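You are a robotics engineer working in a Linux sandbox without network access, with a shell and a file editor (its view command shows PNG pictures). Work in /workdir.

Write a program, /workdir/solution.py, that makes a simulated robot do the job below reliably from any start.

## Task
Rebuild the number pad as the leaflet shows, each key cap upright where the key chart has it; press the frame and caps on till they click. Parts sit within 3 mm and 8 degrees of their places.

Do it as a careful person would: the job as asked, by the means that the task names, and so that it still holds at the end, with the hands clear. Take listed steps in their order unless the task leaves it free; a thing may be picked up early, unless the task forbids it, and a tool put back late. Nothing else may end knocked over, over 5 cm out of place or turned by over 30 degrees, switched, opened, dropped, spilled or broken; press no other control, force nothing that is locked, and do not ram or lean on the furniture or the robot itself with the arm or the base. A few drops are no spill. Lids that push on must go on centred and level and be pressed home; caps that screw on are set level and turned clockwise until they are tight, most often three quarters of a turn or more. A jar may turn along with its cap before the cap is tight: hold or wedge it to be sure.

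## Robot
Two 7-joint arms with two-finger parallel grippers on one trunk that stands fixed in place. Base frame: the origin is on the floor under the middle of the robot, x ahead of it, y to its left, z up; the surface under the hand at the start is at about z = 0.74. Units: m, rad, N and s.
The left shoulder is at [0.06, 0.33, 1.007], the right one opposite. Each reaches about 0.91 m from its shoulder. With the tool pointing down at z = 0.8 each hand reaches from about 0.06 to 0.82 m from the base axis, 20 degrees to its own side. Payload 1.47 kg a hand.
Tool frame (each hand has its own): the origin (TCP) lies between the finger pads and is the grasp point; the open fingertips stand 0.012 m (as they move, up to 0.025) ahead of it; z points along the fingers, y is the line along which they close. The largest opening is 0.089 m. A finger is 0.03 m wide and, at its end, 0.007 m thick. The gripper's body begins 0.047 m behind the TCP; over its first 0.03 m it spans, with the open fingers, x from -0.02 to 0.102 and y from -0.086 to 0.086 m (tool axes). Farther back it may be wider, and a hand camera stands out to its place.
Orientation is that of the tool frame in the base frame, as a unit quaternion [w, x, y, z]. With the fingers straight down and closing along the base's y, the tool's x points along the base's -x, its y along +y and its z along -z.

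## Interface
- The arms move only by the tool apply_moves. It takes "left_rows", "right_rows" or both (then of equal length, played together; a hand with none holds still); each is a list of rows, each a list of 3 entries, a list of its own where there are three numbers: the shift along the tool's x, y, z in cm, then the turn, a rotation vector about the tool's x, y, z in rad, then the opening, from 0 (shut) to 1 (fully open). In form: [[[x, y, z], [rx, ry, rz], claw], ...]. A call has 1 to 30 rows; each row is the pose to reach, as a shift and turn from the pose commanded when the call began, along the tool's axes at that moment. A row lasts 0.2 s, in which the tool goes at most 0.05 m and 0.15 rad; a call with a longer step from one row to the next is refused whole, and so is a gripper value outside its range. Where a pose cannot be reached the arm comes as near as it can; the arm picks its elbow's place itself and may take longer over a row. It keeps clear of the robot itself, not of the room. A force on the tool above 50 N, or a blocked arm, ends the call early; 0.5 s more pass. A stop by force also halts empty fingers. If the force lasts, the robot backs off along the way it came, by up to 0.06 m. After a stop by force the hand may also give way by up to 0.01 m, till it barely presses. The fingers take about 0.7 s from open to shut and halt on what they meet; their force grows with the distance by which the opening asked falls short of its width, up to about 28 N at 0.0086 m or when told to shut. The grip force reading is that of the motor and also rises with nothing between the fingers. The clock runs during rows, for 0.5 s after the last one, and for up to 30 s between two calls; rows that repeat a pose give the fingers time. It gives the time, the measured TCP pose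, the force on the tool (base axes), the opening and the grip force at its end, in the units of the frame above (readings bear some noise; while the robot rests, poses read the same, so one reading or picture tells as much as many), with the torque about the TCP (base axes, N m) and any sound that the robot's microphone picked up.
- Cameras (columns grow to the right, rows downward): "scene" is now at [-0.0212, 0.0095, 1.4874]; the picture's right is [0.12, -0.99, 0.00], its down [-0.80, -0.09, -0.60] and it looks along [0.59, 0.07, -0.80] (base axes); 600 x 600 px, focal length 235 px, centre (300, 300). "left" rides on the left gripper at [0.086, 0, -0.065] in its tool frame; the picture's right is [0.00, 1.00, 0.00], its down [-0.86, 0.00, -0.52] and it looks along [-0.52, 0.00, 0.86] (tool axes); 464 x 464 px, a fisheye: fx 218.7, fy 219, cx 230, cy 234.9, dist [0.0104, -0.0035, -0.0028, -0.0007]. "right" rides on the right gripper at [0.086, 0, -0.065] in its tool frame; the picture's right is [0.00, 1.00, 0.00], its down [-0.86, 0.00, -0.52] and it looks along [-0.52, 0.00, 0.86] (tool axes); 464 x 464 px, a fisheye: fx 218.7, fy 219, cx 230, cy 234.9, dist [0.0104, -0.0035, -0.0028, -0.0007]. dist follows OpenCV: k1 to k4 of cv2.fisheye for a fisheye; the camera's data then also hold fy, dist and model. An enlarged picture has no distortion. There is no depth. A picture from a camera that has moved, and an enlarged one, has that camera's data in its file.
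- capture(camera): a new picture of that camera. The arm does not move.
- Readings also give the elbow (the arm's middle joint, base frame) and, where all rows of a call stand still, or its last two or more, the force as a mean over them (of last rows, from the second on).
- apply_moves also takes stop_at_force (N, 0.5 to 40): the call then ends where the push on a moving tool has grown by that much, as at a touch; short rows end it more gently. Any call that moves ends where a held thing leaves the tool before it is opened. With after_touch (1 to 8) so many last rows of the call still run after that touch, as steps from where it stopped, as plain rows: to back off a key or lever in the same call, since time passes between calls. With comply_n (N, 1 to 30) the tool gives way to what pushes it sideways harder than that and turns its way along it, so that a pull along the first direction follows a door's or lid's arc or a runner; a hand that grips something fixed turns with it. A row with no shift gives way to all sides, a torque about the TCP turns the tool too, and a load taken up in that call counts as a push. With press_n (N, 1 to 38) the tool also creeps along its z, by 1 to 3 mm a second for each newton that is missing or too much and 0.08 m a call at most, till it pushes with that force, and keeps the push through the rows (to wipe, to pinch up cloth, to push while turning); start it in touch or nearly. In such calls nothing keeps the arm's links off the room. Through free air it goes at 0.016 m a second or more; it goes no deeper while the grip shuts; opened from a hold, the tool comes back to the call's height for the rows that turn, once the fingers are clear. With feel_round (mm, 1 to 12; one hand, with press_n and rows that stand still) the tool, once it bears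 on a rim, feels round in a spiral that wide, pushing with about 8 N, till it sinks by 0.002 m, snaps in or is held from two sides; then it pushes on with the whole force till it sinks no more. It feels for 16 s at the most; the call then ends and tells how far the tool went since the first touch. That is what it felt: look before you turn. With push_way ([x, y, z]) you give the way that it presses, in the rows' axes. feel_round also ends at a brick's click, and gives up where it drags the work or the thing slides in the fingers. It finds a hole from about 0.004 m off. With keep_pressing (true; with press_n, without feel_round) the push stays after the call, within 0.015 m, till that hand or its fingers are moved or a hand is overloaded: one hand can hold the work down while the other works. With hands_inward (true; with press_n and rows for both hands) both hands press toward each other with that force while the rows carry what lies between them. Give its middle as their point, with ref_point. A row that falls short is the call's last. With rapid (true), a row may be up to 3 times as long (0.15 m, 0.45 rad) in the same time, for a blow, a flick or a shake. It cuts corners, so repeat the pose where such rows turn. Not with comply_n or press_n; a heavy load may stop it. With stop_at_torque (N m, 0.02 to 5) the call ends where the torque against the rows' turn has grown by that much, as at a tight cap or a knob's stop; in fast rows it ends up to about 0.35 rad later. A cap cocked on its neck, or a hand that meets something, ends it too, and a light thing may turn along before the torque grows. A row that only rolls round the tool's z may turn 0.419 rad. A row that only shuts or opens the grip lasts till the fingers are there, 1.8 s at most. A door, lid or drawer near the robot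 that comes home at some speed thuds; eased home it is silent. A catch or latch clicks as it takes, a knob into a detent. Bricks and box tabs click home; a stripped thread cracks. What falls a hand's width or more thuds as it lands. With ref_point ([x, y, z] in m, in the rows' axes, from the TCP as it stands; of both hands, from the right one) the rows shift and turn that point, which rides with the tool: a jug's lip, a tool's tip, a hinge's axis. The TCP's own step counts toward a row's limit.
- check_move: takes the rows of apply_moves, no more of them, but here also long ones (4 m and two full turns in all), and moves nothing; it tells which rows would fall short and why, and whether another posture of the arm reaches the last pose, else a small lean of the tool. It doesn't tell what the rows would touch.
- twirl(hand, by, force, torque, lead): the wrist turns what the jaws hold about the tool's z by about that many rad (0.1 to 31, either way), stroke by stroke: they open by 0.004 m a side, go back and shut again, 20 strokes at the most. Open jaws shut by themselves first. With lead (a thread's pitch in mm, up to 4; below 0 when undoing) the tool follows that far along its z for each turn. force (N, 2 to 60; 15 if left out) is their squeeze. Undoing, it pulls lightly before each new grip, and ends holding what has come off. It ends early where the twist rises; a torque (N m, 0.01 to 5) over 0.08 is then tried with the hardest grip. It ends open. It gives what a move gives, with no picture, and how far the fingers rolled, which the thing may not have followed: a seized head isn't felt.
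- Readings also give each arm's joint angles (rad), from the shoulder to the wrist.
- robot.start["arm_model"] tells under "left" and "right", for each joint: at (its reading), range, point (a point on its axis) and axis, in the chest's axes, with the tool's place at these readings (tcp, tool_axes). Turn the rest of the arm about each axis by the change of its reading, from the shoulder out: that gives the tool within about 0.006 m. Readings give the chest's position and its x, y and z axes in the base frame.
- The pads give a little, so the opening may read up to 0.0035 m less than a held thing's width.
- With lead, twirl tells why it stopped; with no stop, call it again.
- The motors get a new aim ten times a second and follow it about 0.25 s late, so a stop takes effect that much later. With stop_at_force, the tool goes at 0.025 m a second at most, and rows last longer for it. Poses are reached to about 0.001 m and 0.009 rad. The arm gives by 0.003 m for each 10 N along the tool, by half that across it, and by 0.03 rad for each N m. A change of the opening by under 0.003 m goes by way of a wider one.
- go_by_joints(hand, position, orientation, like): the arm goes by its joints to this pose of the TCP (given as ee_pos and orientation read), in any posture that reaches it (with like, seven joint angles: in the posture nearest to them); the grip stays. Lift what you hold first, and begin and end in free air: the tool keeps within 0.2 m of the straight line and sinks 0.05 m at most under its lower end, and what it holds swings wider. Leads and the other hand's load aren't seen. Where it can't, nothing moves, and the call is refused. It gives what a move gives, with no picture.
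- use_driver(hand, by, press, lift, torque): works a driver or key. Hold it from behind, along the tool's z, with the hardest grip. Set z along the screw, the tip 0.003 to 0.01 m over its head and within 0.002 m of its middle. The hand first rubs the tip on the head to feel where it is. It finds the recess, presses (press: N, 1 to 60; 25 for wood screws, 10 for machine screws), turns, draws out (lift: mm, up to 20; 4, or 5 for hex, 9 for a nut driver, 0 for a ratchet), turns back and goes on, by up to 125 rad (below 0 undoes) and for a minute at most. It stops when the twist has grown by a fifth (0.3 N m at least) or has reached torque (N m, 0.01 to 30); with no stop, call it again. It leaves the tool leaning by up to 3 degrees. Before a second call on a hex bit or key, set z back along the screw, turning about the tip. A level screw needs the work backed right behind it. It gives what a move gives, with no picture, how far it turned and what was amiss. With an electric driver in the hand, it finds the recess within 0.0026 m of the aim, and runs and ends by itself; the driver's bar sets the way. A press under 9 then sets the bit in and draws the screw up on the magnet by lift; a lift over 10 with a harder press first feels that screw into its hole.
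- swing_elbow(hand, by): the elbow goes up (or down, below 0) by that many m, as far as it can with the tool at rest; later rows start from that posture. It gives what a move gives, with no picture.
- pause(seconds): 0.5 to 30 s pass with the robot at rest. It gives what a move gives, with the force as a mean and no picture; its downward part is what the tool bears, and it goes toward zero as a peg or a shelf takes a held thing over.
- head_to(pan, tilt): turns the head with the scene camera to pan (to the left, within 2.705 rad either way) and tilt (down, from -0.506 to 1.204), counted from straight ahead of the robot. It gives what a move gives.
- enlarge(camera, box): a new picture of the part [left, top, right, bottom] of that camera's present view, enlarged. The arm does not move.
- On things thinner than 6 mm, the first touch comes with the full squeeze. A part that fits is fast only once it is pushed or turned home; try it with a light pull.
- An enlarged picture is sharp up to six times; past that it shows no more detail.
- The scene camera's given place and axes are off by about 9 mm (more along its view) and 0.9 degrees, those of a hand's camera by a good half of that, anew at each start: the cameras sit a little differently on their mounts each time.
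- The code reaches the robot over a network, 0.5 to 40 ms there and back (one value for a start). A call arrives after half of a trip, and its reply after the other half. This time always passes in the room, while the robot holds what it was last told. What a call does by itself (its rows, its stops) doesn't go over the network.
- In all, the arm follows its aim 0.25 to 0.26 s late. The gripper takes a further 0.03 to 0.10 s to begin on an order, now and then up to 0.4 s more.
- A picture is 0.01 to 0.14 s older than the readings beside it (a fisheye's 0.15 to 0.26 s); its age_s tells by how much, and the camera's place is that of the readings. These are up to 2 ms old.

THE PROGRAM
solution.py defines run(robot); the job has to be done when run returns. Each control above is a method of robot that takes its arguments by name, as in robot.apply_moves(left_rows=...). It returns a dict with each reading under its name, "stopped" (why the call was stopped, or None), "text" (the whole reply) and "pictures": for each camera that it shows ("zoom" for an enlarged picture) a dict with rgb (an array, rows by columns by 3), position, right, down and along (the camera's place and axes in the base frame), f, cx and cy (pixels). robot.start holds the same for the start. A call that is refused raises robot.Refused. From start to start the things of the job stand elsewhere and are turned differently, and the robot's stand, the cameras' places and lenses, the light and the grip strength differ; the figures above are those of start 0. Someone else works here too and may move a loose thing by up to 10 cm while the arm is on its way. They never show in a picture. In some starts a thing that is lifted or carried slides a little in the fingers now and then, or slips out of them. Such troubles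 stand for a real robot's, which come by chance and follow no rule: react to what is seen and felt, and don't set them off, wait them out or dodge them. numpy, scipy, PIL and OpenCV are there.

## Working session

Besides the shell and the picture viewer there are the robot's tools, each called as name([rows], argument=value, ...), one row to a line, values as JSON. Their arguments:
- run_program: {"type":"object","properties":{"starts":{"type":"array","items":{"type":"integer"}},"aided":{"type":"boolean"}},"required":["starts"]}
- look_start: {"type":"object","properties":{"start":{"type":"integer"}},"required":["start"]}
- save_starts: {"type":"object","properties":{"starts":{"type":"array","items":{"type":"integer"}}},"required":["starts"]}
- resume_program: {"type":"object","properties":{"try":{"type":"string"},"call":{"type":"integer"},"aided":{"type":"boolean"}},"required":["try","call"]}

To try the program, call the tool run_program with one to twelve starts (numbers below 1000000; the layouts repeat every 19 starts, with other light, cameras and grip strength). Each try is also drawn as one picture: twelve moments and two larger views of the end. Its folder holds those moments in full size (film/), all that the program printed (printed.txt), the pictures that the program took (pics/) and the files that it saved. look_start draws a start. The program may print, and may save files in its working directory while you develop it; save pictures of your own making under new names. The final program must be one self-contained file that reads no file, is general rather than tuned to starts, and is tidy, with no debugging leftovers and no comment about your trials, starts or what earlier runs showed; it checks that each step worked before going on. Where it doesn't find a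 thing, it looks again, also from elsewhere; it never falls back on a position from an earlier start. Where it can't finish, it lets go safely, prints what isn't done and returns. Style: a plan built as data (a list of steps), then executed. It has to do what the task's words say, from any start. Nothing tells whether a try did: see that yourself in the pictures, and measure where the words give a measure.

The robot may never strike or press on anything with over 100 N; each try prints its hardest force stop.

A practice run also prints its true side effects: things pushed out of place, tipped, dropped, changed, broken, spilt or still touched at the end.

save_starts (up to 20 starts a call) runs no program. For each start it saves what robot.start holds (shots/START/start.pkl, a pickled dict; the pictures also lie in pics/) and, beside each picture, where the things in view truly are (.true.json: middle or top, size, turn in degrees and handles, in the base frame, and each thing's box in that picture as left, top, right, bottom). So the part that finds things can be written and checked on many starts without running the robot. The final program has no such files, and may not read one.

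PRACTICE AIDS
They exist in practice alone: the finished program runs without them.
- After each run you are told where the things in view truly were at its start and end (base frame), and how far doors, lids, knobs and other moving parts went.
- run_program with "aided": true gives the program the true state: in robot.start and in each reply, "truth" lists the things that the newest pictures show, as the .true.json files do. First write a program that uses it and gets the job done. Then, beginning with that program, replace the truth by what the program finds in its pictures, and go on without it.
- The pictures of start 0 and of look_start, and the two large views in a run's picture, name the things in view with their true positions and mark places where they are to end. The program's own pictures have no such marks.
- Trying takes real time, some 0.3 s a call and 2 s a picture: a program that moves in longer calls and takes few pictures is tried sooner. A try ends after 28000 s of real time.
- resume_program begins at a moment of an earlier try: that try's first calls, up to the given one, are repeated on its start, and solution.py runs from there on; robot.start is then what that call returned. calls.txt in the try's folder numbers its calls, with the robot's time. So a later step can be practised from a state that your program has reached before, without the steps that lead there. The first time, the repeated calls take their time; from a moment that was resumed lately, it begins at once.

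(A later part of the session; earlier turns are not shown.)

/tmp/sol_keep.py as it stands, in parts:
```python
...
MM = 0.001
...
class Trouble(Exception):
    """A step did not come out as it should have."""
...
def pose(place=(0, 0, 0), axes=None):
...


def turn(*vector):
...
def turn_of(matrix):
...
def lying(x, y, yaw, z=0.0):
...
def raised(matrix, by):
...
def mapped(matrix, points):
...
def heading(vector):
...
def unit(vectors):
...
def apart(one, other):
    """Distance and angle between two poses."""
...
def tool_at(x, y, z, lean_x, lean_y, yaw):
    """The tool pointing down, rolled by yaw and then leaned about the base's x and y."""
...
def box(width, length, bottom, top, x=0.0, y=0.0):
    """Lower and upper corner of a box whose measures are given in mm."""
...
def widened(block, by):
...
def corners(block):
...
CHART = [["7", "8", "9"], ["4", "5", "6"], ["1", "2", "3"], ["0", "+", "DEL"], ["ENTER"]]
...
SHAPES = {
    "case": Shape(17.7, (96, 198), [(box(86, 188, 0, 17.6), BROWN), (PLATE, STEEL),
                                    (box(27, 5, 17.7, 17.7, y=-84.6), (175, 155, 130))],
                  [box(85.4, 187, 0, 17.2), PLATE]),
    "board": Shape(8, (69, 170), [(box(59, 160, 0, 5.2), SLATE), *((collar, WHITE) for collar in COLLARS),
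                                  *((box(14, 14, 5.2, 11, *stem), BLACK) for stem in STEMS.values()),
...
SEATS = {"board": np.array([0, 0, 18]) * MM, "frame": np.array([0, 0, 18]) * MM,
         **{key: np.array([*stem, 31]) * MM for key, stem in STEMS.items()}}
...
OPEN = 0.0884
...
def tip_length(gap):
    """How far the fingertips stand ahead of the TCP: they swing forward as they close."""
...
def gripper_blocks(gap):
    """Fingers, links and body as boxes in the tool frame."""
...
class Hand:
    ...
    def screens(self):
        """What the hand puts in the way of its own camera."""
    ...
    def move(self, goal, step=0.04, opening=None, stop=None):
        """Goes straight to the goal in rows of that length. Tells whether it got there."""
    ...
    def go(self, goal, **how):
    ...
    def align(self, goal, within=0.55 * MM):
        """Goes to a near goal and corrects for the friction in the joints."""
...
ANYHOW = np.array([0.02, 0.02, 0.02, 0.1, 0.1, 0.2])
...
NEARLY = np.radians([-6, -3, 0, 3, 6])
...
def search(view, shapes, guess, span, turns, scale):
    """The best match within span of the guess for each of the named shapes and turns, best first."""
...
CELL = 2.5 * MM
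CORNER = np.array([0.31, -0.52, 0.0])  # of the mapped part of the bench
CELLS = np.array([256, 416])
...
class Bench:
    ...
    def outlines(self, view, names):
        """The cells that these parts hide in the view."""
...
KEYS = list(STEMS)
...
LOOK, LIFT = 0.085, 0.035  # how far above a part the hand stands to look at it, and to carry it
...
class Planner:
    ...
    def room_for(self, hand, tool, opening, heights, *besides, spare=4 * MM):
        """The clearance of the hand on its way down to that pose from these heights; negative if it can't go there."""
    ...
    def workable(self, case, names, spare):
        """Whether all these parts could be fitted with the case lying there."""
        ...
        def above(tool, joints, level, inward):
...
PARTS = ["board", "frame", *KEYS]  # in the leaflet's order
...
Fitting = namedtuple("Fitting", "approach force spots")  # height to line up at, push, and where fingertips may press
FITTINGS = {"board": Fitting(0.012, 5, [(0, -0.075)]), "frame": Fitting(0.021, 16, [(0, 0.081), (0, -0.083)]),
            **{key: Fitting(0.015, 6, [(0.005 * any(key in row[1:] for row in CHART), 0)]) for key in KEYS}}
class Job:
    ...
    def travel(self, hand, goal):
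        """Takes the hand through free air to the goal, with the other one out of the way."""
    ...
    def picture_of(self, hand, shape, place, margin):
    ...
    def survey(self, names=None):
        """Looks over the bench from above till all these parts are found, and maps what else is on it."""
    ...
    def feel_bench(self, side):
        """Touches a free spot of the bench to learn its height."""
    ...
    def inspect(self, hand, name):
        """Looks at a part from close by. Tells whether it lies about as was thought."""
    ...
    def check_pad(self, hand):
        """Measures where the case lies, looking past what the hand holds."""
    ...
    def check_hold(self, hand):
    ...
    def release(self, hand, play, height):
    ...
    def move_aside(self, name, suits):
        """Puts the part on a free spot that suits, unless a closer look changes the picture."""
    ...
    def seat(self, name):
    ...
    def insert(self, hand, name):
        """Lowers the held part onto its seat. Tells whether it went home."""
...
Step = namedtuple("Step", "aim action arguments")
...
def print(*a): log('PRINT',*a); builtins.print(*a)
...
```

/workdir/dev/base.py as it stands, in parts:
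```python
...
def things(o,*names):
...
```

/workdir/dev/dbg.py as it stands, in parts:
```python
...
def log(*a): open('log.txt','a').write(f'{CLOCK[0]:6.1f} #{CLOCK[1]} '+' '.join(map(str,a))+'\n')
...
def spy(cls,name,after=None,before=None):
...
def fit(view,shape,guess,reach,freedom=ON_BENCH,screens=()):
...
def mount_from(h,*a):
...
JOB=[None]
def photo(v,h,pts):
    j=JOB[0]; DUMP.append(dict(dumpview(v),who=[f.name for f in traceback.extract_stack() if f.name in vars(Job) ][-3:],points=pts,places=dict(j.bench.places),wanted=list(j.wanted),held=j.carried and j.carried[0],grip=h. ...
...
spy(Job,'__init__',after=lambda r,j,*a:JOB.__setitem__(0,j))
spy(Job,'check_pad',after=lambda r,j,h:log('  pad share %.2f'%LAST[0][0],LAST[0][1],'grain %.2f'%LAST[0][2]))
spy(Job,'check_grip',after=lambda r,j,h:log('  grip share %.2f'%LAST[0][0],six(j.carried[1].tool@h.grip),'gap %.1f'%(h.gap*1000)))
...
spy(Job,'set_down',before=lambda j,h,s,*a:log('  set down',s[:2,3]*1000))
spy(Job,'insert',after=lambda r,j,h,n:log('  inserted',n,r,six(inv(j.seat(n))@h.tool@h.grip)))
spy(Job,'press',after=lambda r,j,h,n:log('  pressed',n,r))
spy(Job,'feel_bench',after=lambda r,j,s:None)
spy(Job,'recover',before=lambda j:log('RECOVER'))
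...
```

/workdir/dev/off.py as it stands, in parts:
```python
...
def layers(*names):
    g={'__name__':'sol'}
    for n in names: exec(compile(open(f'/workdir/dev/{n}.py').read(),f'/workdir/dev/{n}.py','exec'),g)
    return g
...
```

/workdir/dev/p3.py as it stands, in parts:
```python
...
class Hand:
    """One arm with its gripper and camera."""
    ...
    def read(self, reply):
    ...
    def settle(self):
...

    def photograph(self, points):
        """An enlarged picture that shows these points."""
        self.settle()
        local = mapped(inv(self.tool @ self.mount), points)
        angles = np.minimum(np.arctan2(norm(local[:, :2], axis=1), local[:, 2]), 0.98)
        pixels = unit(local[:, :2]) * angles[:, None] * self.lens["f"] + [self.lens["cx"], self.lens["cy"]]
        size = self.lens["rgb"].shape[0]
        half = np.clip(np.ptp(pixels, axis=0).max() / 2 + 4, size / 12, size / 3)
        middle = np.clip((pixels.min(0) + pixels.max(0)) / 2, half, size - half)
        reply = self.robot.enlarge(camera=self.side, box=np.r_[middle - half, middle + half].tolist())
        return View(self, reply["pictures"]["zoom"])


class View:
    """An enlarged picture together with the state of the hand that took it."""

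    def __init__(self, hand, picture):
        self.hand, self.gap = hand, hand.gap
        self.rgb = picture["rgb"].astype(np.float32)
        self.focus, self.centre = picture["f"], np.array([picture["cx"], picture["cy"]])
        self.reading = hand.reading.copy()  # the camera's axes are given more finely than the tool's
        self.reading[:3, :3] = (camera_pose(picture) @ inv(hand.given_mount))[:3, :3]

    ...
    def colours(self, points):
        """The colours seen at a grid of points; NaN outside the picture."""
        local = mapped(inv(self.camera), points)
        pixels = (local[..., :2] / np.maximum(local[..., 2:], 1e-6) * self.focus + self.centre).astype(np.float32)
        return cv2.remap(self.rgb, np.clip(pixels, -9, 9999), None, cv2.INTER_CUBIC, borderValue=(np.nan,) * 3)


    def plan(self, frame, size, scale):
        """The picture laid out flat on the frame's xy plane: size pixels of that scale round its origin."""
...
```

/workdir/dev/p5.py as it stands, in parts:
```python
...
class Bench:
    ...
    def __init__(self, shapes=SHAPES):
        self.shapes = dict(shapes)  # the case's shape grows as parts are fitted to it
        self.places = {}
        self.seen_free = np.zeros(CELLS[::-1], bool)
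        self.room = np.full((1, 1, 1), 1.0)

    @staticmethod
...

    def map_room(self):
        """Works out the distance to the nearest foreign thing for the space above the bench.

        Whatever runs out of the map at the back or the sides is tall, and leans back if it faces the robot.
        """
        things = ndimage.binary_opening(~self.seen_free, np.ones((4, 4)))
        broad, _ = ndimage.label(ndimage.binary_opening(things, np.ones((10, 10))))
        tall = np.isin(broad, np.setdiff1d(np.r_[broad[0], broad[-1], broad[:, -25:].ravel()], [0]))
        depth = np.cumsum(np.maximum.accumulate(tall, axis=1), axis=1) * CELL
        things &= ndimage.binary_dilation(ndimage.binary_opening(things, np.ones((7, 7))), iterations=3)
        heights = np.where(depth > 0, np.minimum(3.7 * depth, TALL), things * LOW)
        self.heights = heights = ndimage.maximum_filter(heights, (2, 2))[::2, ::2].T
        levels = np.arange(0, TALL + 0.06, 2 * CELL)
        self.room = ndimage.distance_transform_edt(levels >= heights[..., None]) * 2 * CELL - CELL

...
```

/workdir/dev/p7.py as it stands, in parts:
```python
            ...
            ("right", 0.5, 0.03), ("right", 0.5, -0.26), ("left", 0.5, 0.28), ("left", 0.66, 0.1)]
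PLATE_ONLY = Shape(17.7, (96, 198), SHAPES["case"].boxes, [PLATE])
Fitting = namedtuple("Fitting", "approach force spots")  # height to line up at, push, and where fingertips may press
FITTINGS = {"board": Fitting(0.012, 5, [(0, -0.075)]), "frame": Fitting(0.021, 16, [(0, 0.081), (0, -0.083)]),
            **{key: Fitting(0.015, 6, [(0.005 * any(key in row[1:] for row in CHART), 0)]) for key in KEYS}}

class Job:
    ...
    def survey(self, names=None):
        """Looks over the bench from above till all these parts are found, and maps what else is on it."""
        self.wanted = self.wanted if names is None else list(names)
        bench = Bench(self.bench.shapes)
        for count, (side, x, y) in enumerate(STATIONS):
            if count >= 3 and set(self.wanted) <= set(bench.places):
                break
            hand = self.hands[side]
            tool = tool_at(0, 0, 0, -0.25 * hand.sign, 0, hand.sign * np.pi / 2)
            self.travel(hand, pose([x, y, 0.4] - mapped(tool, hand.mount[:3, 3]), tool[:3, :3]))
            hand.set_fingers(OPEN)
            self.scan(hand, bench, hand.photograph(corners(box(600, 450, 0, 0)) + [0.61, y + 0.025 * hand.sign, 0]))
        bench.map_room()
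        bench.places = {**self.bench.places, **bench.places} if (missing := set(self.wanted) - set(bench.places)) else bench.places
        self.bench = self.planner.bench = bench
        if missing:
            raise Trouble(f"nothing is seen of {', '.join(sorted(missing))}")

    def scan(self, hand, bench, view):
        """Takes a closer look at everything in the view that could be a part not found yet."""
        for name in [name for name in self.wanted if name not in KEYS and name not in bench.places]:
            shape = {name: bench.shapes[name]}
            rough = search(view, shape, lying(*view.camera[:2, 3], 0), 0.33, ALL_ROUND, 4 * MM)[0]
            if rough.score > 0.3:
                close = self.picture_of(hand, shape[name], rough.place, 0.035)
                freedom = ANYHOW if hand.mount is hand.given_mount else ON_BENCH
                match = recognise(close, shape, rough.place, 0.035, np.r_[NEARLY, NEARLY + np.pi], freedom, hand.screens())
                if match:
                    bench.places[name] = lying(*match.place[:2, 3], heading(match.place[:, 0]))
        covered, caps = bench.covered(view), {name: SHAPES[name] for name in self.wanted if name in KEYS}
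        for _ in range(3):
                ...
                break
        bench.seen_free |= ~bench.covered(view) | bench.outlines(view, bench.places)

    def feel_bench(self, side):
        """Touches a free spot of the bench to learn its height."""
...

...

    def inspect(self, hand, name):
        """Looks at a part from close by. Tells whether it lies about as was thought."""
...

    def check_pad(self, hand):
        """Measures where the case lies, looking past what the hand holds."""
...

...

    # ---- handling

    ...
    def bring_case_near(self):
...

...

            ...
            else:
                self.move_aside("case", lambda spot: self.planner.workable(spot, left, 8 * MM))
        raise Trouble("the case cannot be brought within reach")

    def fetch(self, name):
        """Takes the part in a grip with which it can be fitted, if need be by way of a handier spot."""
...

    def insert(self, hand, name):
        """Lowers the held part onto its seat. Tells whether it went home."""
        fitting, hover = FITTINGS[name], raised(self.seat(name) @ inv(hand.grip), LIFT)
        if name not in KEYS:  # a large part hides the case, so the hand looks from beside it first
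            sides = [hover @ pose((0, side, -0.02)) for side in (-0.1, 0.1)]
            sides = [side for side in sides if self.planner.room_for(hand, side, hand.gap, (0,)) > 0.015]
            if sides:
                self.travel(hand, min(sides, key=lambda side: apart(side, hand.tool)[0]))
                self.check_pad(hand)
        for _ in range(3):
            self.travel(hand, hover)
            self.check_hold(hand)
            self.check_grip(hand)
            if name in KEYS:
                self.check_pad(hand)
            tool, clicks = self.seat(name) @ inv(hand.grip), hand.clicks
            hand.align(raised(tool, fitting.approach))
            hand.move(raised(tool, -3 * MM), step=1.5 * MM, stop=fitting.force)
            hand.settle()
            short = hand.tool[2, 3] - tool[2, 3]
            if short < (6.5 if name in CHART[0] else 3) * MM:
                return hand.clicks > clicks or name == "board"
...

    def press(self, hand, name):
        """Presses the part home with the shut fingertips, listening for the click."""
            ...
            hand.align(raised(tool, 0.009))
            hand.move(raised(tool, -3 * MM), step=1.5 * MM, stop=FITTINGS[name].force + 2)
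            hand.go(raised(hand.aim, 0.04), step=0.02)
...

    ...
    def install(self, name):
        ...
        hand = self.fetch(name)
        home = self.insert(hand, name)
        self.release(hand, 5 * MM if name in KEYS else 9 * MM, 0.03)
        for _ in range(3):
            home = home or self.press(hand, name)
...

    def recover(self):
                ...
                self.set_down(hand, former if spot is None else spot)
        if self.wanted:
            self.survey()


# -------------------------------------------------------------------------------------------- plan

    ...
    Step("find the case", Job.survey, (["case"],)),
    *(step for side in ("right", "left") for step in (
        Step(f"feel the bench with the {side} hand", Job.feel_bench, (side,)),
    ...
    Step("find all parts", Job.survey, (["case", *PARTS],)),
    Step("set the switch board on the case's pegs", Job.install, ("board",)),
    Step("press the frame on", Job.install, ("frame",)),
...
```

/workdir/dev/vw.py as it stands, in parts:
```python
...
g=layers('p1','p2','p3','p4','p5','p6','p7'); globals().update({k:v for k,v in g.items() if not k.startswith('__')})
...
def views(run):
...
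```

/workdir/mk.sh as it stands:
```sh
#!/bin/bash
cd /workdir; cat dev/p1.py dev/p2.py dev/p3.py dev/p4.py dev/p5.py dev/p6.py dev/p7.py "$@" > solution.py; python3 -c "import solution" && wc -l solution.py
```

View /tmp/o.png

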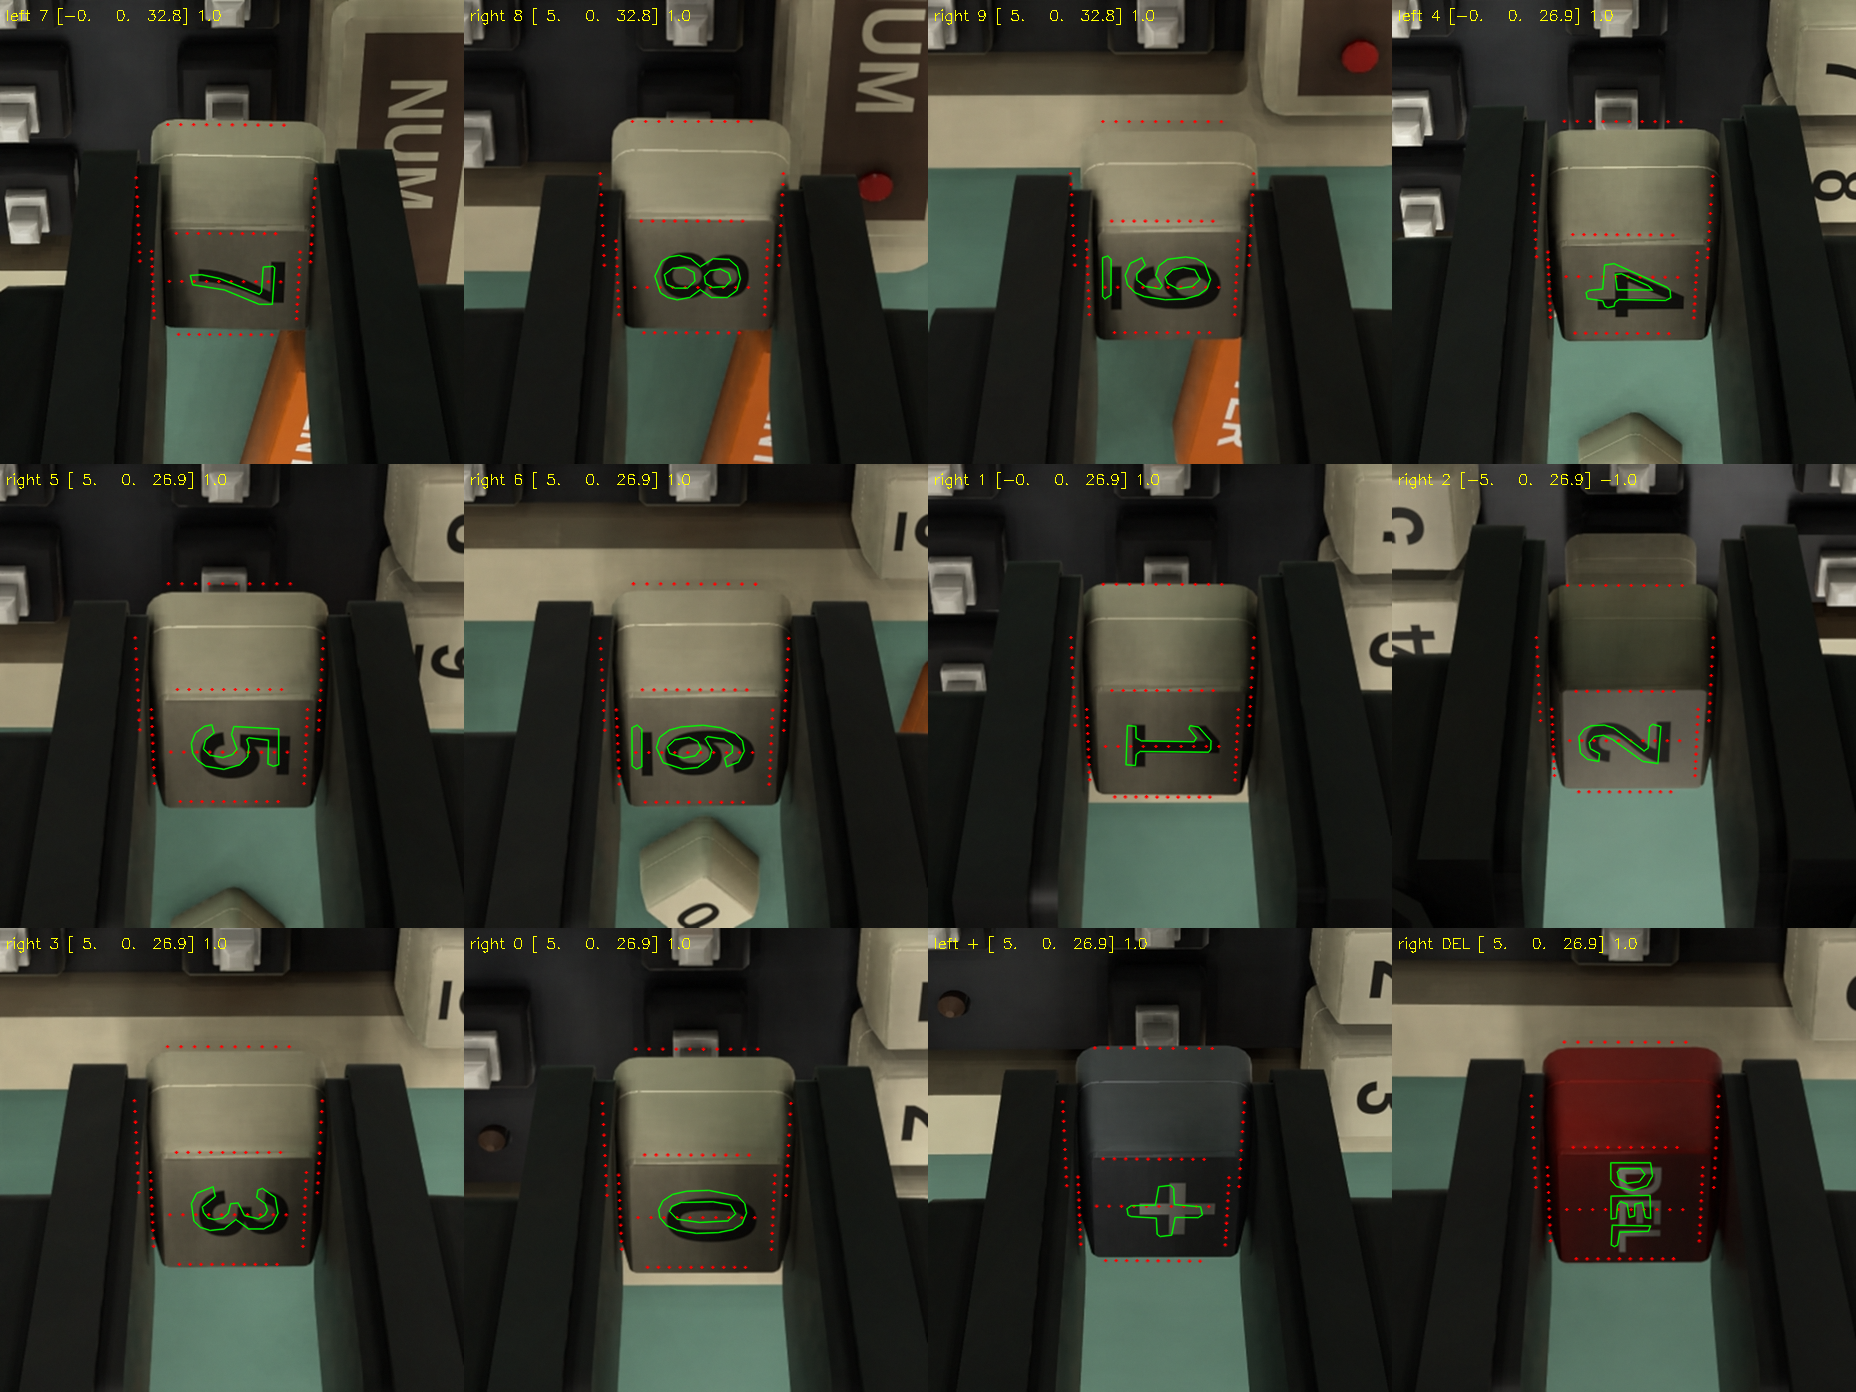

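```bash
cd /workdir && cat > /tmp/a.py <<'E'
import sys; sys.path.insert(0,'/workdir/dev')
from vw import *
V=views('017_start23')
# pixel-centre convention: same pose, two zooms
for i,v in enumerate(V[:-1]):
    w=V[i+1]
    if v.d['who'][-2]=='check_grip' and w.d['who'][-2]=='check_pad':
        xs,ys=np.meshgrid(np.arange(464.),np.arange(464.))
        mp=((np.stack([xs,ys],-1)-v.centre)/v.focus*w.focus+w.centre).astype(np.float32)
        up=cv2.remap(w.rgb,mp,None,cv2.INTER_CUBIC).mean(2); k=v.focus/w.focus
        a=cv2.GaussianBlur(v.rgb.mean(2),(0,0),0.8*k); W=np.eye(2,3,dtype=np.float32)
        cv2.findTransformECC(a,up,W,cv2.MOTION_TRANSLATION); print(i,'%.1f'%k,W[:,2]/k,end=' | ')
print()
M=V[0].hand.mount; marks=corners(box(70,160,17.7,17.7))[::2]
def design(spec):
    tools=[tool_at(sx,sy,z,0,0,np.pi+roll)@pose((dx,dy,0)) for roll,z,dx,dy,sx,sy in spec]
    def f(n):
        m=M@pose(n[:3],turn(*n[3:6])); p=np.array([mapped(inv(t@m)@lying(n[6],n[7],np.pi/2+n[8]),marks) for t in tools]); return (unit(p)*0.2).ravel()/0.2e-3
    J=np.array([(f(np.eye(9)[i]*1e-6)-f(np.zeros(9)))/1e-6 for i in range(9)]).T
    C=inv(J.T@J+np.diag(np.r_[np.ones(6)*1e4,0,0,0]))
    def tip(n): m=M@pose(n[:3],turn(*n[3:6])); d=m@inv(M); return np.r_[mapped(d,np.array([0,0,.03]))*1000,np.degrees(turn_of(d))]
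    K=np.array([(tip(np.eye(9)[i]*1e-6)-tip(np.zeros(9)))/1e-6 for i in range(9)]).T
    print(np.sqrt(np.diag(K@C@K.T)),'tools',[np.round(t[:2,3]*1000).astype(int).tolist() for t in tools])
R=((-2.3,.15),(-.8,.19),(.8,.15),(2.3,.19))
design([(r,z,-.045,0,0,0) for r,z in R])
for s in (1,-1):
    design([(r,z,-.045,s*.05*np.sign(r),0,0) for r,z in R])
    design([(r,z,-.045,s*.05*(-1)**i,0,0) for i,(r,z) in enumerate(R)])
design([(r,z,-.045,0,0,0) for r,z in R]+[(0,.15,-.045,y,0,0) for y in(-.07,.07)])
design([(r,z,-.045,0,0,0) for r,z in ((-2.1,.19),(2.1,.19))]+[(0,.14,-.045,y,0,0) for y in(-.07,.07)])
design([(r,z,-.045,0,0,0) for r,z in ((-2.3,.19),(2.3,.14))]+[(0,z,-.045,y,0,0) for y,z in((-.07,.14),(.07,.19))])
design([(r,z,-.045,0,0,0) for r,z in ((-2.3,.12),(2.3,.12),(0,.22))]+[(0,z,-.045,y,0,0) for y,z in((-.07,.12),(.07,.12))])
E
python3 /tmp/a.py
```

```text
Traceback (most recent call last):
  File "/tmp/a.py", line 7, in <module>
    if v.d['who'][-2]=='check_grip' and w.d['who'][-2]=='check_pad':
       ~~~~~~~~~~^^^^
IndexError: list index out of range
```

```bash
cd /workdir && sed -i "s/v.d\['who'\]\[-2\]=='check_grip' and w.d\['who'\]\[-2\]=='check_pad'/'check_grip' in v.d['who'] and 'check_pad' in w.d['who']/" /tmp/a.py && python3 /tmp/a.py
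```

```text
72 7.5 [-0.25 -0.12] | 76 8.5 [-0.31 -0.39] | 80 8.0 [-0.26 -0.18] | 84 7.2 [-0.3  -0.08] | 88 6.1 [-0.29 -0.17] | 92 8.2 [-0.3  -0.08] | 97 5.3 [-0.34 -0.15] | 102 5.3 [-0.25 -0.09] | 106 6.5 [-0.23 -0.06] | 110 5.6 [-0.27 -0.21] | 114 8.2 [-0.27 -0.07] | 118 8.2 [-0.31 -0.18] | 122 5.6 [-0.25  0.01] | 
[0.37 0.59 0.17 0.15 0.15 0.57] tools [[30, 34], [-31, 32], [-31, -32], [30, -34]]
[0.29 0.25 0.17 0.09 0.12 0.11] tools [[67, 0], [5, 67], [5, -67], [67, 0]]
[0.47 0.22 0.16 0.09 0.2  0.11] tools [[-7, 67], [5, 67], [5, -67], [-7, -67]]
[0.29 0.25 0.17 0.09 0.12 0.11] tools [[-7, 67], [-67, -3], [-67, 3], [-7, -67]]
[0.37 0.29 0.21 0.11 0.15 0.09] tools [[67, 0], [-67, -3], [-67, 3], [67, 0]]
[0.24 0.23 0.13 0.1  0.1  0.07] tools [[30, 34], [-31, 32], [-31, -32], [30, -34], [-45, 70], [-45, -70]]
[0.32 0.25 0.15 0.1  0.13 0.07] tools [[23, 39], [23, -39], [-45, 70], [-45, -70]]
[0.29 0.24 0.15 0.1  0.12 0.08] tools [[30, 34], [30, -34], [-45, 70], [-45, -70]]
[0.13 0.14 0.11 0.07 0.07 0.06] tools [[30, 34], [30, -34], [-45, 0], [-45, 70], [-45, -70]]
```

```bash
cd /workdir && python3 - <<'E'
import re
def sub(f,a,b):
    s=open(f).read(); assert s.count(a)==1,(f,s.count(a),a); open(f,'w').write(s.replace(a,b))
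def between(f,a,b,new):
    s=open(f).read(); i=s.index(a); j=s.index(b,i+1); open(f,'w').write(s[:i]+new+s[j:])
between('dev/p3.py','    def photograph','class View','''    def photograph(self, points, widest=2.0):
        """An enlarged picture that just shows these points, as far as the tangent of their angle is under widest."""
        self.settle()
        local = mapped(inv(self.tool @ self.mount), points)
        flat = np.clip(local[:, :2] / np.maximum(local[:, 2:], MM), -widest, widest)
        half = max(np.ptp(flat, axis=0).max() / 2 + 0.01, 0.14)
        middle = np.clip((flat.min(0) + flat.max(0)) / 2, half - widest - 0.01, widest + 0.01 - half)
        wanted = np.arctan([middle - half, middle + half])
        angles = wanted.copy()
        for _ in range(12):  # the picture will hold all of the fisheye's box, whose corners reach farther out
            grid = np.stack(np.meshgrid(*np.linspace(*angles, 9).T), -1).reshape(-1, 2)
            shown = unit(grid) * np.tan(np.minimum(norm(grid, axis=1, keepdims=True), 1.4))
            angles += 0.5 * (wanted - np.arctan([shown.min(0), shown.max(0)]))
        pixels = np.clip(angles * self.lens["f"] + [self.lens["cx"], self.lens["cy"]], 0, self.lens["rgb"].shape[0])
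        return View(self, self.robot.enlarge(camera=self.side, box=pixels.ravel().tolist())["pictures"]["zoom"])


''')
sub('dev/p3.py','np.array([picture["cx"], picture["cy"]])','np.array([picture["cx"], picture["cy"]]) - 0.25')
sub('dev/p3.py','borderValue=(np.nan,) * 3)\n\n\n','borderValue=(np.nan,) * 3)\n\n')
E
cat > /tmp/a.py <<'E'
import sys; sys.path.insert(0,'/workdir/dev')
from vw import *
V=views('017_start23')
class R:
    def enlarge(s,camera,box):
        a=(np.reshape(box,(2,2))-[230,234.9])/218.7; assert (a[1]>a[0]).all(),box
        grid=np.stack(np.meshgrid(*np.linspace(*a,21).T),-1).reshape(-1,2); sh=np.clip(unit(grid)*np.tan(np.minimum(norm(grid,axis=1,keepdims=True),1.5)),-2.145,2.145)
        w=max(np.ptp(sh,axis=0).max(),.268); m=(sh.min(0)+sh.max(0))/2; return dict(pictures=dict(zoom=(464/w,232-m*464/w,np.round(box))))
g['View']=lambda h,p:p
for i,v in enumerate(V[:75]):
    h=types.SimpleNamespace(settle=lambda:0,tool=v.tool,mount=v.hand.mount,lens=dict(f=218.7,cx=230,cy=234.9,rgb=v.rgb),robot=R(),side='l')
    f,c,b=Hand.photograph(h,v.d['points']); l=mapped(inv(v.camera),v.d['points']); p=l[:,:2]/l[:,2:]*f+c
    if i<36 or i>62: print(i,v.d['who'][-2:],'old f %.0f'%v.focus,v.centre,'new %.0f'%f,c,b,p.min(0).round(),p.max(0).round())
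E
python3 /tmp/a.py
```

```text
0 ['survey'] old f 197 [239.  328.7] new 249 [238.32 315.67] [ 97.  59. 358. 338.] [ 3. 79.] [461. 385.]
1 ['scan', 'picture_of'] old f 108 [231.8 231.8] new 499 [221.68 743.28] [167.  26. 298. 123.] [ 5. 66.] [459. 398.]
2 ['survey'] old f 197 [239.4 329.1] new 249 [238.68 315.99] [ 97.  59. 358. 338.] [ 3. 79.] [461. 385.]
3 ['survey'] old f 198 [219.  330.3] new 249 [223.04 315.42] [103.  59. 364. 338.] [ 3. 80.] [461. 384.]
4 ['calibrate', 'picture_of'] old f 148 [317.6 317.6] new 304 [237.93 374.23] [116.  56. 339. 292.] [ 3. 77.] [461. 387.]
5 ['calibrate', 'picture_of'] old f 271 [253.3 426.6] new 334 [264.89 428.89] [117.  51. 320. 256.] [82.  3.] [382. 461.]
6 ['calibrate', 'picture_of'] old f 146 [312.9 312.9] new 306 [241.03 380.69] [116.  55. 337. 288.] [ 3. 66.] [461. 398.]
7 ['calibrate', 'picture_of'] old f 264 [255.3 427.4] new 328 [265.18 430.1 ] [116.  50. 321. 255.] [79.  3.] [385. 461.]
8 ['calibrate', 'picture_of'] old f 148 [145.3 318.3] new 274 [191.92 411.88] [131.  41. 358. 271.] [80.  3.] [384. 461.]
9 ['calibrate', 'picture_of'] old f 275 [217.3 410.5] new 375 [218.98 413.16] [138.  64. 331. 262.] [ 4. 64.] [460. 400.]
10 ['calibrate', 'picture_of'] old f 150 [143.1 320.5] new 281 [192.62 411.15] [132.  43. 357. 271.] [83.  3.] [381. 461.]
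11 ['calibrate', 'picture_of'] old f 282 [215.8 411.1] new 369 [222.87 409.38] [135.  63. 331. 265.] [ 4. 74.] [460. 390.]
12 ['survey'] old f 196 [237.7 329.6] new 248 [236.99 315.87] [ 97.  58. 359. 339.] [ 3. 80.] [461. 384.]
13 ['scan', 'picture_of'] old f 108 [231.8 231.8] new 497 [226.88 743.56] [166.  26. 297. 123.] [ 5. 66.] [459. 398.]
14 ['scan', 'picture_of'] old f 447 [256.4 577.8] new 614 [258.74 648.54] [161.  62. 286. 171.] [ 6. 91.] [458. 373.]
15 ['scan', 'picture_of'] old f 506 [ 97.5 376.9] new 577 [ 94.12 364.68] [198. 122. 344. 269.] [ 6. 75.] [458. 389.]
16 ['survey', 'scan'] old f 448 [284.5 855.2] new 1277 [ 365.42 2291.09] [193.   4. 240.  25.] [98. 13.] [366. 451.]
17 ['survey', 'scan'] old f 214 [459. 459.] new 839 [ 451.61 1503.04] [162.   9. 232.  40.] [73.  8.] [391. 456.]
18 ['survey', 'scan'] old f 445 [168.9 852.4] new 1443 [  65.76 2248.98] [224.  18. 268.  40.] [89. 14.] [375. 450.]
19 ['survey', 'scan'] old f 233 [-35.6 499.2] new 1499 [-429.92 2167.51] [276.  32. 314.  52.] [60. 15.] [404. 449.]
20 ['survey', 'scan'] old f 477 [487.8 795.5] new 1657 [ 983.07 1976.34] [140.  53. 176.  76.] [60. 31.] [404. 433.]
21 ['survey', 'scan'] old f 522 [-62.9 789.7] new 1657 [-570.94 1814.48] [292.  64. 328.  89.] [64. 46.] [400. 418.]
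22 ['survey', 'scan'] old f 1033 [304.8 737.1] new 1657 [ 340.6  1004.35] [190. 117. 245. 166.] [127. 116.] [337. 348.]
23 ['survey', 'scan'] old f 1130 [476.6 574.9] new 1657 [568.08 704.73] [161. 150. 216. 203.] [115. 119.] [349. 345.]
24 ['survey', 'scan'] old f 1168 [521.6 -12.4] new 1657 [621.53 -95.64] [154. 247. 209. 303.] [77. 93.] [387. 371.]
25 ['survey', 'scan'] old f 891 [-249.2 -128.1] new 1657 [-603.89 -384.87] [305. 283. 348. 329.] [37. 81.] [427. 383.]
26 ['survey'] old f 197 [237.5 329.3] new 249 [237.01 315.73] [ 98.  59. 358. 338.] [ 3. 80.] [461. 384.]
27 ['survey', 'scan'] old f 430 [331.1 837. ] new 1581 [ 515.29 2230.27] [182.  29. 225.  51.] [80. 16.] [384. 448.]
28 ['survey', 'scan'] old f 467 [  8.5 805.2] new 1657 [-427.7  2048.97] [274.  48. 311.  70.] [56. 19.] [408. 445.]
29 ['survey', 'scan'] old f 631 [143.3 874.4] new 1657 [  37.48 1804.34] [226.  56. 272.  86.] [80. 35.] [384. 429.]
30 ['survey', 'scan'] old f 686 [-115.1  774.1] new 1657 [-517.51 1428.02] [290.  89. 330. 122.] [78. 75.] [386. 389.]
31 ['survey', 'scan'] old f 772 [ 51.1 828.5] new 1657 [-105.44 1431.07] [243.  83. 291. 119.] [93. 73.] [371. 391.]
32 ['survey', 'scan'] old f 876 [430.2 787.4] new 1411 [ 526.42 1084.65] [162.  96. 221. 144.] [31. 14.] [433. 450.]
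33 ['survey'] old f 196 [222.  331.5] new 248 [225.91 316.41] [102.  58. 363. 338.] [ 3. 80.] [461. 384.]
34 ['inspect', 'picture_of'] old f 492 [226.1 334.5] new 545 [227.99 338.3 ] [151. 119. 311. 282.] [94.  5.] [370. 459.]
35 ['check_pad', 'picture_of'] old f 160 [119.8 343.9] new 417 [-84.44 283.4 ] [274. 137. 420. 301.] [12.  4.] [452. 460.]
63 ['check_pad', 'picture_of'] old f 167 [358.6 358.6] new 419 [534.29 304.19] [ 45. 130. 194. 295.] [23.  4.] [441. 460.]
64 ['check_grip', 'picture_of'] old f 286 [230.  210.5] new 333 [230.92 218.17] [111. 120. 350. 361.] [27.  3.] [437. 461.]
65 ['sits_home', 'picture_of'] old f 433 [228.7 298.8] new 485 [228.8  302.17] [142. 120. 320. 301.] [92.  5.] [372. 459.]
66 ['inspect', 'picture_of'] old f 396 [229.7 320.7] new 445 [230.62 326.11] [138. 104. 323. 297.] [64.  4.] [400. 460.]
67 ['check_pad', 'picture_of'] old f 108 [231.8 231.8] new 340 [-78.05 259.42] [279. 135. 438. 317.] [ 4. 25.] [461. 439.]
68 ['check_grip', 'picture_of'] old f 198 [229.2 196.1] new 173 [227.69 230.78] [ 64.  68. 400. 403.] [ 2. 66.] [462. 398.]
69 ['sits_home', 'picture_of'] old f 349 [225.2 279.6] new 395 [227.52 283.91] [128. 109. 335. 321.] [51.  4.] [413. 460.]
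70 ['inspect', 'picture_of'] old f 1256 [237.  407.3] new 1657 [237.75 455.23] [200. 177. 259. 236.] [34. 60.] [430. 404.]
71 ['inspect', 'picture_of'] old f 1277 [220.4 309. ] new 1657 [220.01 330.02] [202. 192. 262. 252.] [37. 48.] [427. 416.]
72 ['check_grip', 'picture_of'] old f 1200 [216.4 -91. ] new 1378 [ 216.31 -131.55] [198. 256. 267. 323.] [14. 38.] [450. 426.]
73 ['check_pad', 'picture_of'] old f 160 [343.7 119.9] new 309 [365.65 193.35] [ 59. 137. 290. 362.] [  3. 142.] [461. 322.]
74 ['sits_home', 'picture_of'] old f 1283 [223.1 244.5] new 1657 [223.24 248.75] [201. 203. 261. 263.] [62. 66.] [402. 398.]
```

```bash
cd /workdir && cat > dev/ed.py <<'E'
def sub(f,a,b,n=1):
    f='/workdir/dev/'+f+'.py'; s=open(f).read(); assert s.count(a)==n,(f,s.count(a),a); open(f,'w').write(s.replace(a,b))
def between(f,a,b,new):
    f='/workdir/dev/'+f+'.py'; s=open(f).read(); assert s.count(a)==1,(s.count(a),a); i=s.index(a); j=s.index(b,i+1) if b else len(s); open(f,'w').write(s[:i]+new+s[j:])
E
cd dev; python3 - <<'E'
from ed import *
sub('p5','''        self.seen_free = np.zeros(CELLS[::-1], bool)
''','''        self.seen_free = np.zeros(CELLS[::-1], bool)
        self.bare = np.zeros(CELLS[::-1])  # how far round each cell nothing but the mat was seen
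''')
sub('p5','self.heights = heights =','heights =')
sub('p5','''    def map_room(self):''','''    def enter(self, view):
        """Notes where this view shows the bench to be free of foreign things."""
        covered = self.covered(view)
        self.seen_free |= ~covered | self.outlines(view, self.places)
        room = ndimage.distance_transform_edt(~ndimage.binary_opening(covered, np.ones((3, 3)))) * CELL
        self.bare = np.maximum(self.bare, room)

    def bare_spots(self, near):
        """Points with bare mat all round them, nearest first."""
        spots = np.argwhere(self.bare > 0.04)[::7, ::-1] * CELL + CORNER[:2]
        return spots[np.argsort(norm(spots - near, axis=1))]

    def map_room(self):''')
sub('p7','''        bench.seen_free |= ~bench.covered(view) | bench.outlines(view, bench.places)
''','''        bench.enter(view)
''')
sub('p7','corners(box(600, 450, 0, 0)) + [0.61, y + 0.025 * hand.sign, 0]','corners(box(720, 520, 0, 0)) + [0.61, y + 0.025 * hand.sign, 0]')
between('p7','    def feel_bench','    def inspect','''    def feel_bench(self):
        """Touches a bare spot of the bench with each hand to learn its height."""
        levels = []
        for hand in self.hands.values():
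            tools = (tool_at(*spot, tip_length(0), 0, 0, hand.sign * np.pi / 2)
                     for spot in self.bench.bare_spots([0.45, 0.1 * hand.sign]))
            tool = next((tool for tool in tools if self.planner.room_for(hand, tool, 0, (0, 0.1)) > 0.015), None)
            if tool is None:
                raise Trouble("there is no bare spot on the bench")
            self.travel(hand, raised(tool, 0.1))
            hand.go(raised(tool, 0.025), opening=0)
            if hand.move(raised(tool, -0.025), step=1.5 * MM, stop=3):
                raise Trouble("the bench is not felt where it should be")
            hand.settle()
            levels.append(hand.reading[2, 3] - tip_length(0))
            hand.go(raised(tool, 0.025), step=0.01)
            hand.go(raised(tool, 0.1), opening=OPEN)
        if np.ptp(levels) > 2 * MM:
            raise Trouble("the hands feel the bench at different heights")
        for hand, level in zip(self.hands.values(), levels):
            hand.aim, hand.level = raised(hand.aim, hand.level - level), level

    def vantages(self, hand, stances):
        """Poses from which the hand looks down on the case, each given by a roll, a side step and a height."""
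        middle = self.bench.places["case"][:2, 3]
        inward = unit(hand.shoulder[:2] - middle)
        for shift in np.arange(0, 0.2, 0.01):
            tools = [tool_at(*middle + shift * inward, height, 0, 0, heading(inward) + roll) @ pose((-0.045, side, 0))
                     for roll, side, height in stances]
            if all(self.planner.room_for(hand, tool, OPEN, (0,)) > 0.03 for tool in tools):
                return tools
        raise Trouble(f"the {hand.side} hand cannot look down on the case")

    def calibrate(self, side):
        """Finds where the camera truly sits on the hand, from several views of the case."""
        hand, case, shape = self.hands[side], self.bench.places["case"], SHAPES["case"]
        views, places = [], []
        for tool in self.vantages(hand, STANCES):
            self.travel(hand, tool)
            views.append(self.picture_of(hand, shape, case, 0.025))
            rough = max((search(views[-1], {"case": shape}, raised(case, height), 0.04, NEARLY, 2 * MM)[0]
                         for height in np.linspace(-0.03, 0.03, 7)), key=lambda match: match.score)
            places.append(fit(views[-1], shape, rough.place, 5 * MM, ANYHOW, hand.screens())[0])
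        for model, reach in ((shape, 3 * MM), (PLATE_ONLY, 1.5 * MM)):
            hand.mount, case, _ = mount_from(hand, views, places)
            places, shares = zip(*(fit(view, model, case, reach, ANYHOW, [(view.tool, gripper_blocks(OPEN))])
                                   for view in views))
        hand.mount, case, miss = mount_from(hand, views, places)
        if miss > 0.9 * MM or min(shares) < 0.7:
            hand.mount = hand.given_mount
            raise Trouble(f"the {side} camera's views of the case don't agree")
        self.bench.places["case"] = case

    def measure_case(self):
        """Takes a close look at the case from above."""
        hand = self.hands["left" if self.bench.places["case"][1, 3] > 0 else "right"]
        self.travel(hand, self.vantages(hand, [(0, 0, 0.15)])[0])
        self.inspect(hand, "case")

''')
sub('p7','''PLATE_ONLY =''','''STANCES = [(-2.3, 0, 0.12), (0, 0.07, 0.12), (0, 0, 0.2), (0, -0.07, 0.12), (2.3, 0, 0.12)]  # for calibrating
PLATE_ONLY =''')
between('p7','    def check_pad','    # ---- handling','''    def check_pad(self, hand, name):
        """Measures where the case lies, from what shows of it round the held part."""
        shape, thought = self.bench.shapes["case"], self.bench.places["case"]
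        around = np.clip(corners(box(110, 110, -12, 12)) + SEATS[name], *widened(shape.bounds, 3 * MM))
        view = hand.photograph(mapped(thought, around if name in KEYS else corners(shape.bounds)), widest=1.0)
        place, share = fit(view, shape, thought, 2 * MM, screens=hand.screens())
        if share < 0.55:
            raise Trouble("the pad is not where it was")
        self.bench.places["case"] = place

    def check_grip(self, hand):
        """Measures how the part sits in the fingers."""
        self.check_hold(hand)
        view = hand.photograph(mapped(hand.tool @ hand.grip, corners(widened(hand.held.bounds, 0.008))), widest=1.2)
        guess = thought = view.tool @ hand.grip
        if hand.held.legend:
            guess = search(view, {"held": hand.held}, thought, 0.008, [0], 0.25 * MM)[0].place
        slack = max(0.7 * MM, apart(guess, thought)[0]) if hand.held.legend else 3 * MM
        place, share = fit(view, hand.held, guess, (1 if hand.held.legend else 4) * MM,
                           np.array([2 * slack, 2 * slack, slack, 0.04, 0.04, 0.03]), hand.screens()[:1])
        distance, angle = apart(place, view.tool @ inv(self.carried[1].tool))
        if share < 0.5 or angle > 0.15 or distance > 9 * MM:
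            raise Trouble(f"{self.carried[0]} sits badly in the fingers")
        hand.grip = inv(view.tool) @ place

''')
between('p7','    def insert','    def press','''    def insert(self, hand, name):
        """Lowers the held part onto its seat."""
        fitting = FITTINGS[name]

        def tool(height):
            return raised(self.seat(name) @ inv(hand.grip), height)

        self.travel(hand, tool(LIFT))
        for _ in range(4):
            self.check_grip(hand)
            hand.go(tool(fitting.approach + 4 * MM), step=5 * MM, stop=4)
            self.check_pad(hand, name)
            hand.align(tool(fitting.approach))
            hand.move(tool(-3 * MM), step=1.5 * MM, stop=fitting.force)
            hand.settle()
            if hand.tool[2, 3] < tool((6.5 if name in CHART[0] else 3) * MM)[2, 3]:
                return
            hand.go(raised(hand.aim, 0.022), step=0.01)
        raise Trouble(f"{name} does not go onto its seat")

''')
sub('p7','''        home = self.insert(hand, name)
        self.release(hand, 5 * MM if name in KEYS else 9 * MM, 0.03)
''','''        clicks = hand.clicks
        self.insert(hand, name)
        self.release(hand, 5 * MM if name in KEYS else 9 * MM, 0.03)
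        home = hand.clicks > clicks or name == "board"
''')
sub('p7','Fitting(0.012, 5,','Fitting(0.012, 9,')
sub('p7','Fitting(0.015, 6,','Fitting(0.015, 9,')
sub('p7','stop=FITTINGS[name].force + 2','stop=FITTINGS[name].force')
sub('p7','''        if self.wanted:
            self.survey()
''','''        if self.wanted:
            self.survey()
        if len(self.wanted) > 1:
            self.measure_case()
''')
between('p7','''    *(step for side in''','''    Step("set the switch''','''    Step("feel the bench's height", Job.feel_bench, ()),
    Step("calibrate the left camera", Job.calibrate, ("left",)),
    Step("calibrate the right camera", Job.calibrate, ("right",)),
    Step("find all parts", Job.survey, (["case", *PARTS],)),
    Step("measure where the case lies", Job.measure_case, ()),
''')
sub('p7','''            else:
                self.move_aside("case", lambda spot: self.planner.workable(spot, left, 8 * MM))
''','''            else:
                self.move_aside("case", lambda spot: self.planner.workable(spot, left, 8 * MM))
                self.measure_case()
''')
sub('dbg',"after=lambda r,j,h:log('  pad share","after=lambda r,j,h,n:log('  pad share")
sub('dbg',"def photo(v,h,pts):","def photo(v,h,pts,**k):")
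sub('dbg',"spy(Job,'feel_bench',after=lambda r,j,s:None)","spy(Job,'feel_bench',after=lambda r,j:log('levels',[round(float(h.level),4) for h in j.hands.values()]))")
sub('dbg',"log('  inserted',n,r,","log('  inserted',n,")
E
cd ..; ./mk.sh dev/dbg.py; cat > /tmp/a.py <<'E'
import sys; sys.path.insert(0,'/workdir/dev')
from vw import *
V=views('017_start23')
for i,y,s in ((12,.2,1),(33,-.2,-1)):
    v=V[i]; l=mapped(inv(v.camera),corners(box(720,520,0,0))+[.61,y+.025*s,0]); f=l[:,:2]/l[:,2:]; print(f.min(0),f.max(0),-v.centre/v.focus,(464-v.centre)/v.focus)
E
python3 /tmp/a.py
```

```text
1313 solution.py
[-1.17 -1.09] [1.13 0.34] [-1.21 -1.68] [1.16 0.69]
[-1.12 -1.09] [1.17 0.34] [-1.13 -1.69] [1.23 0.67]
```

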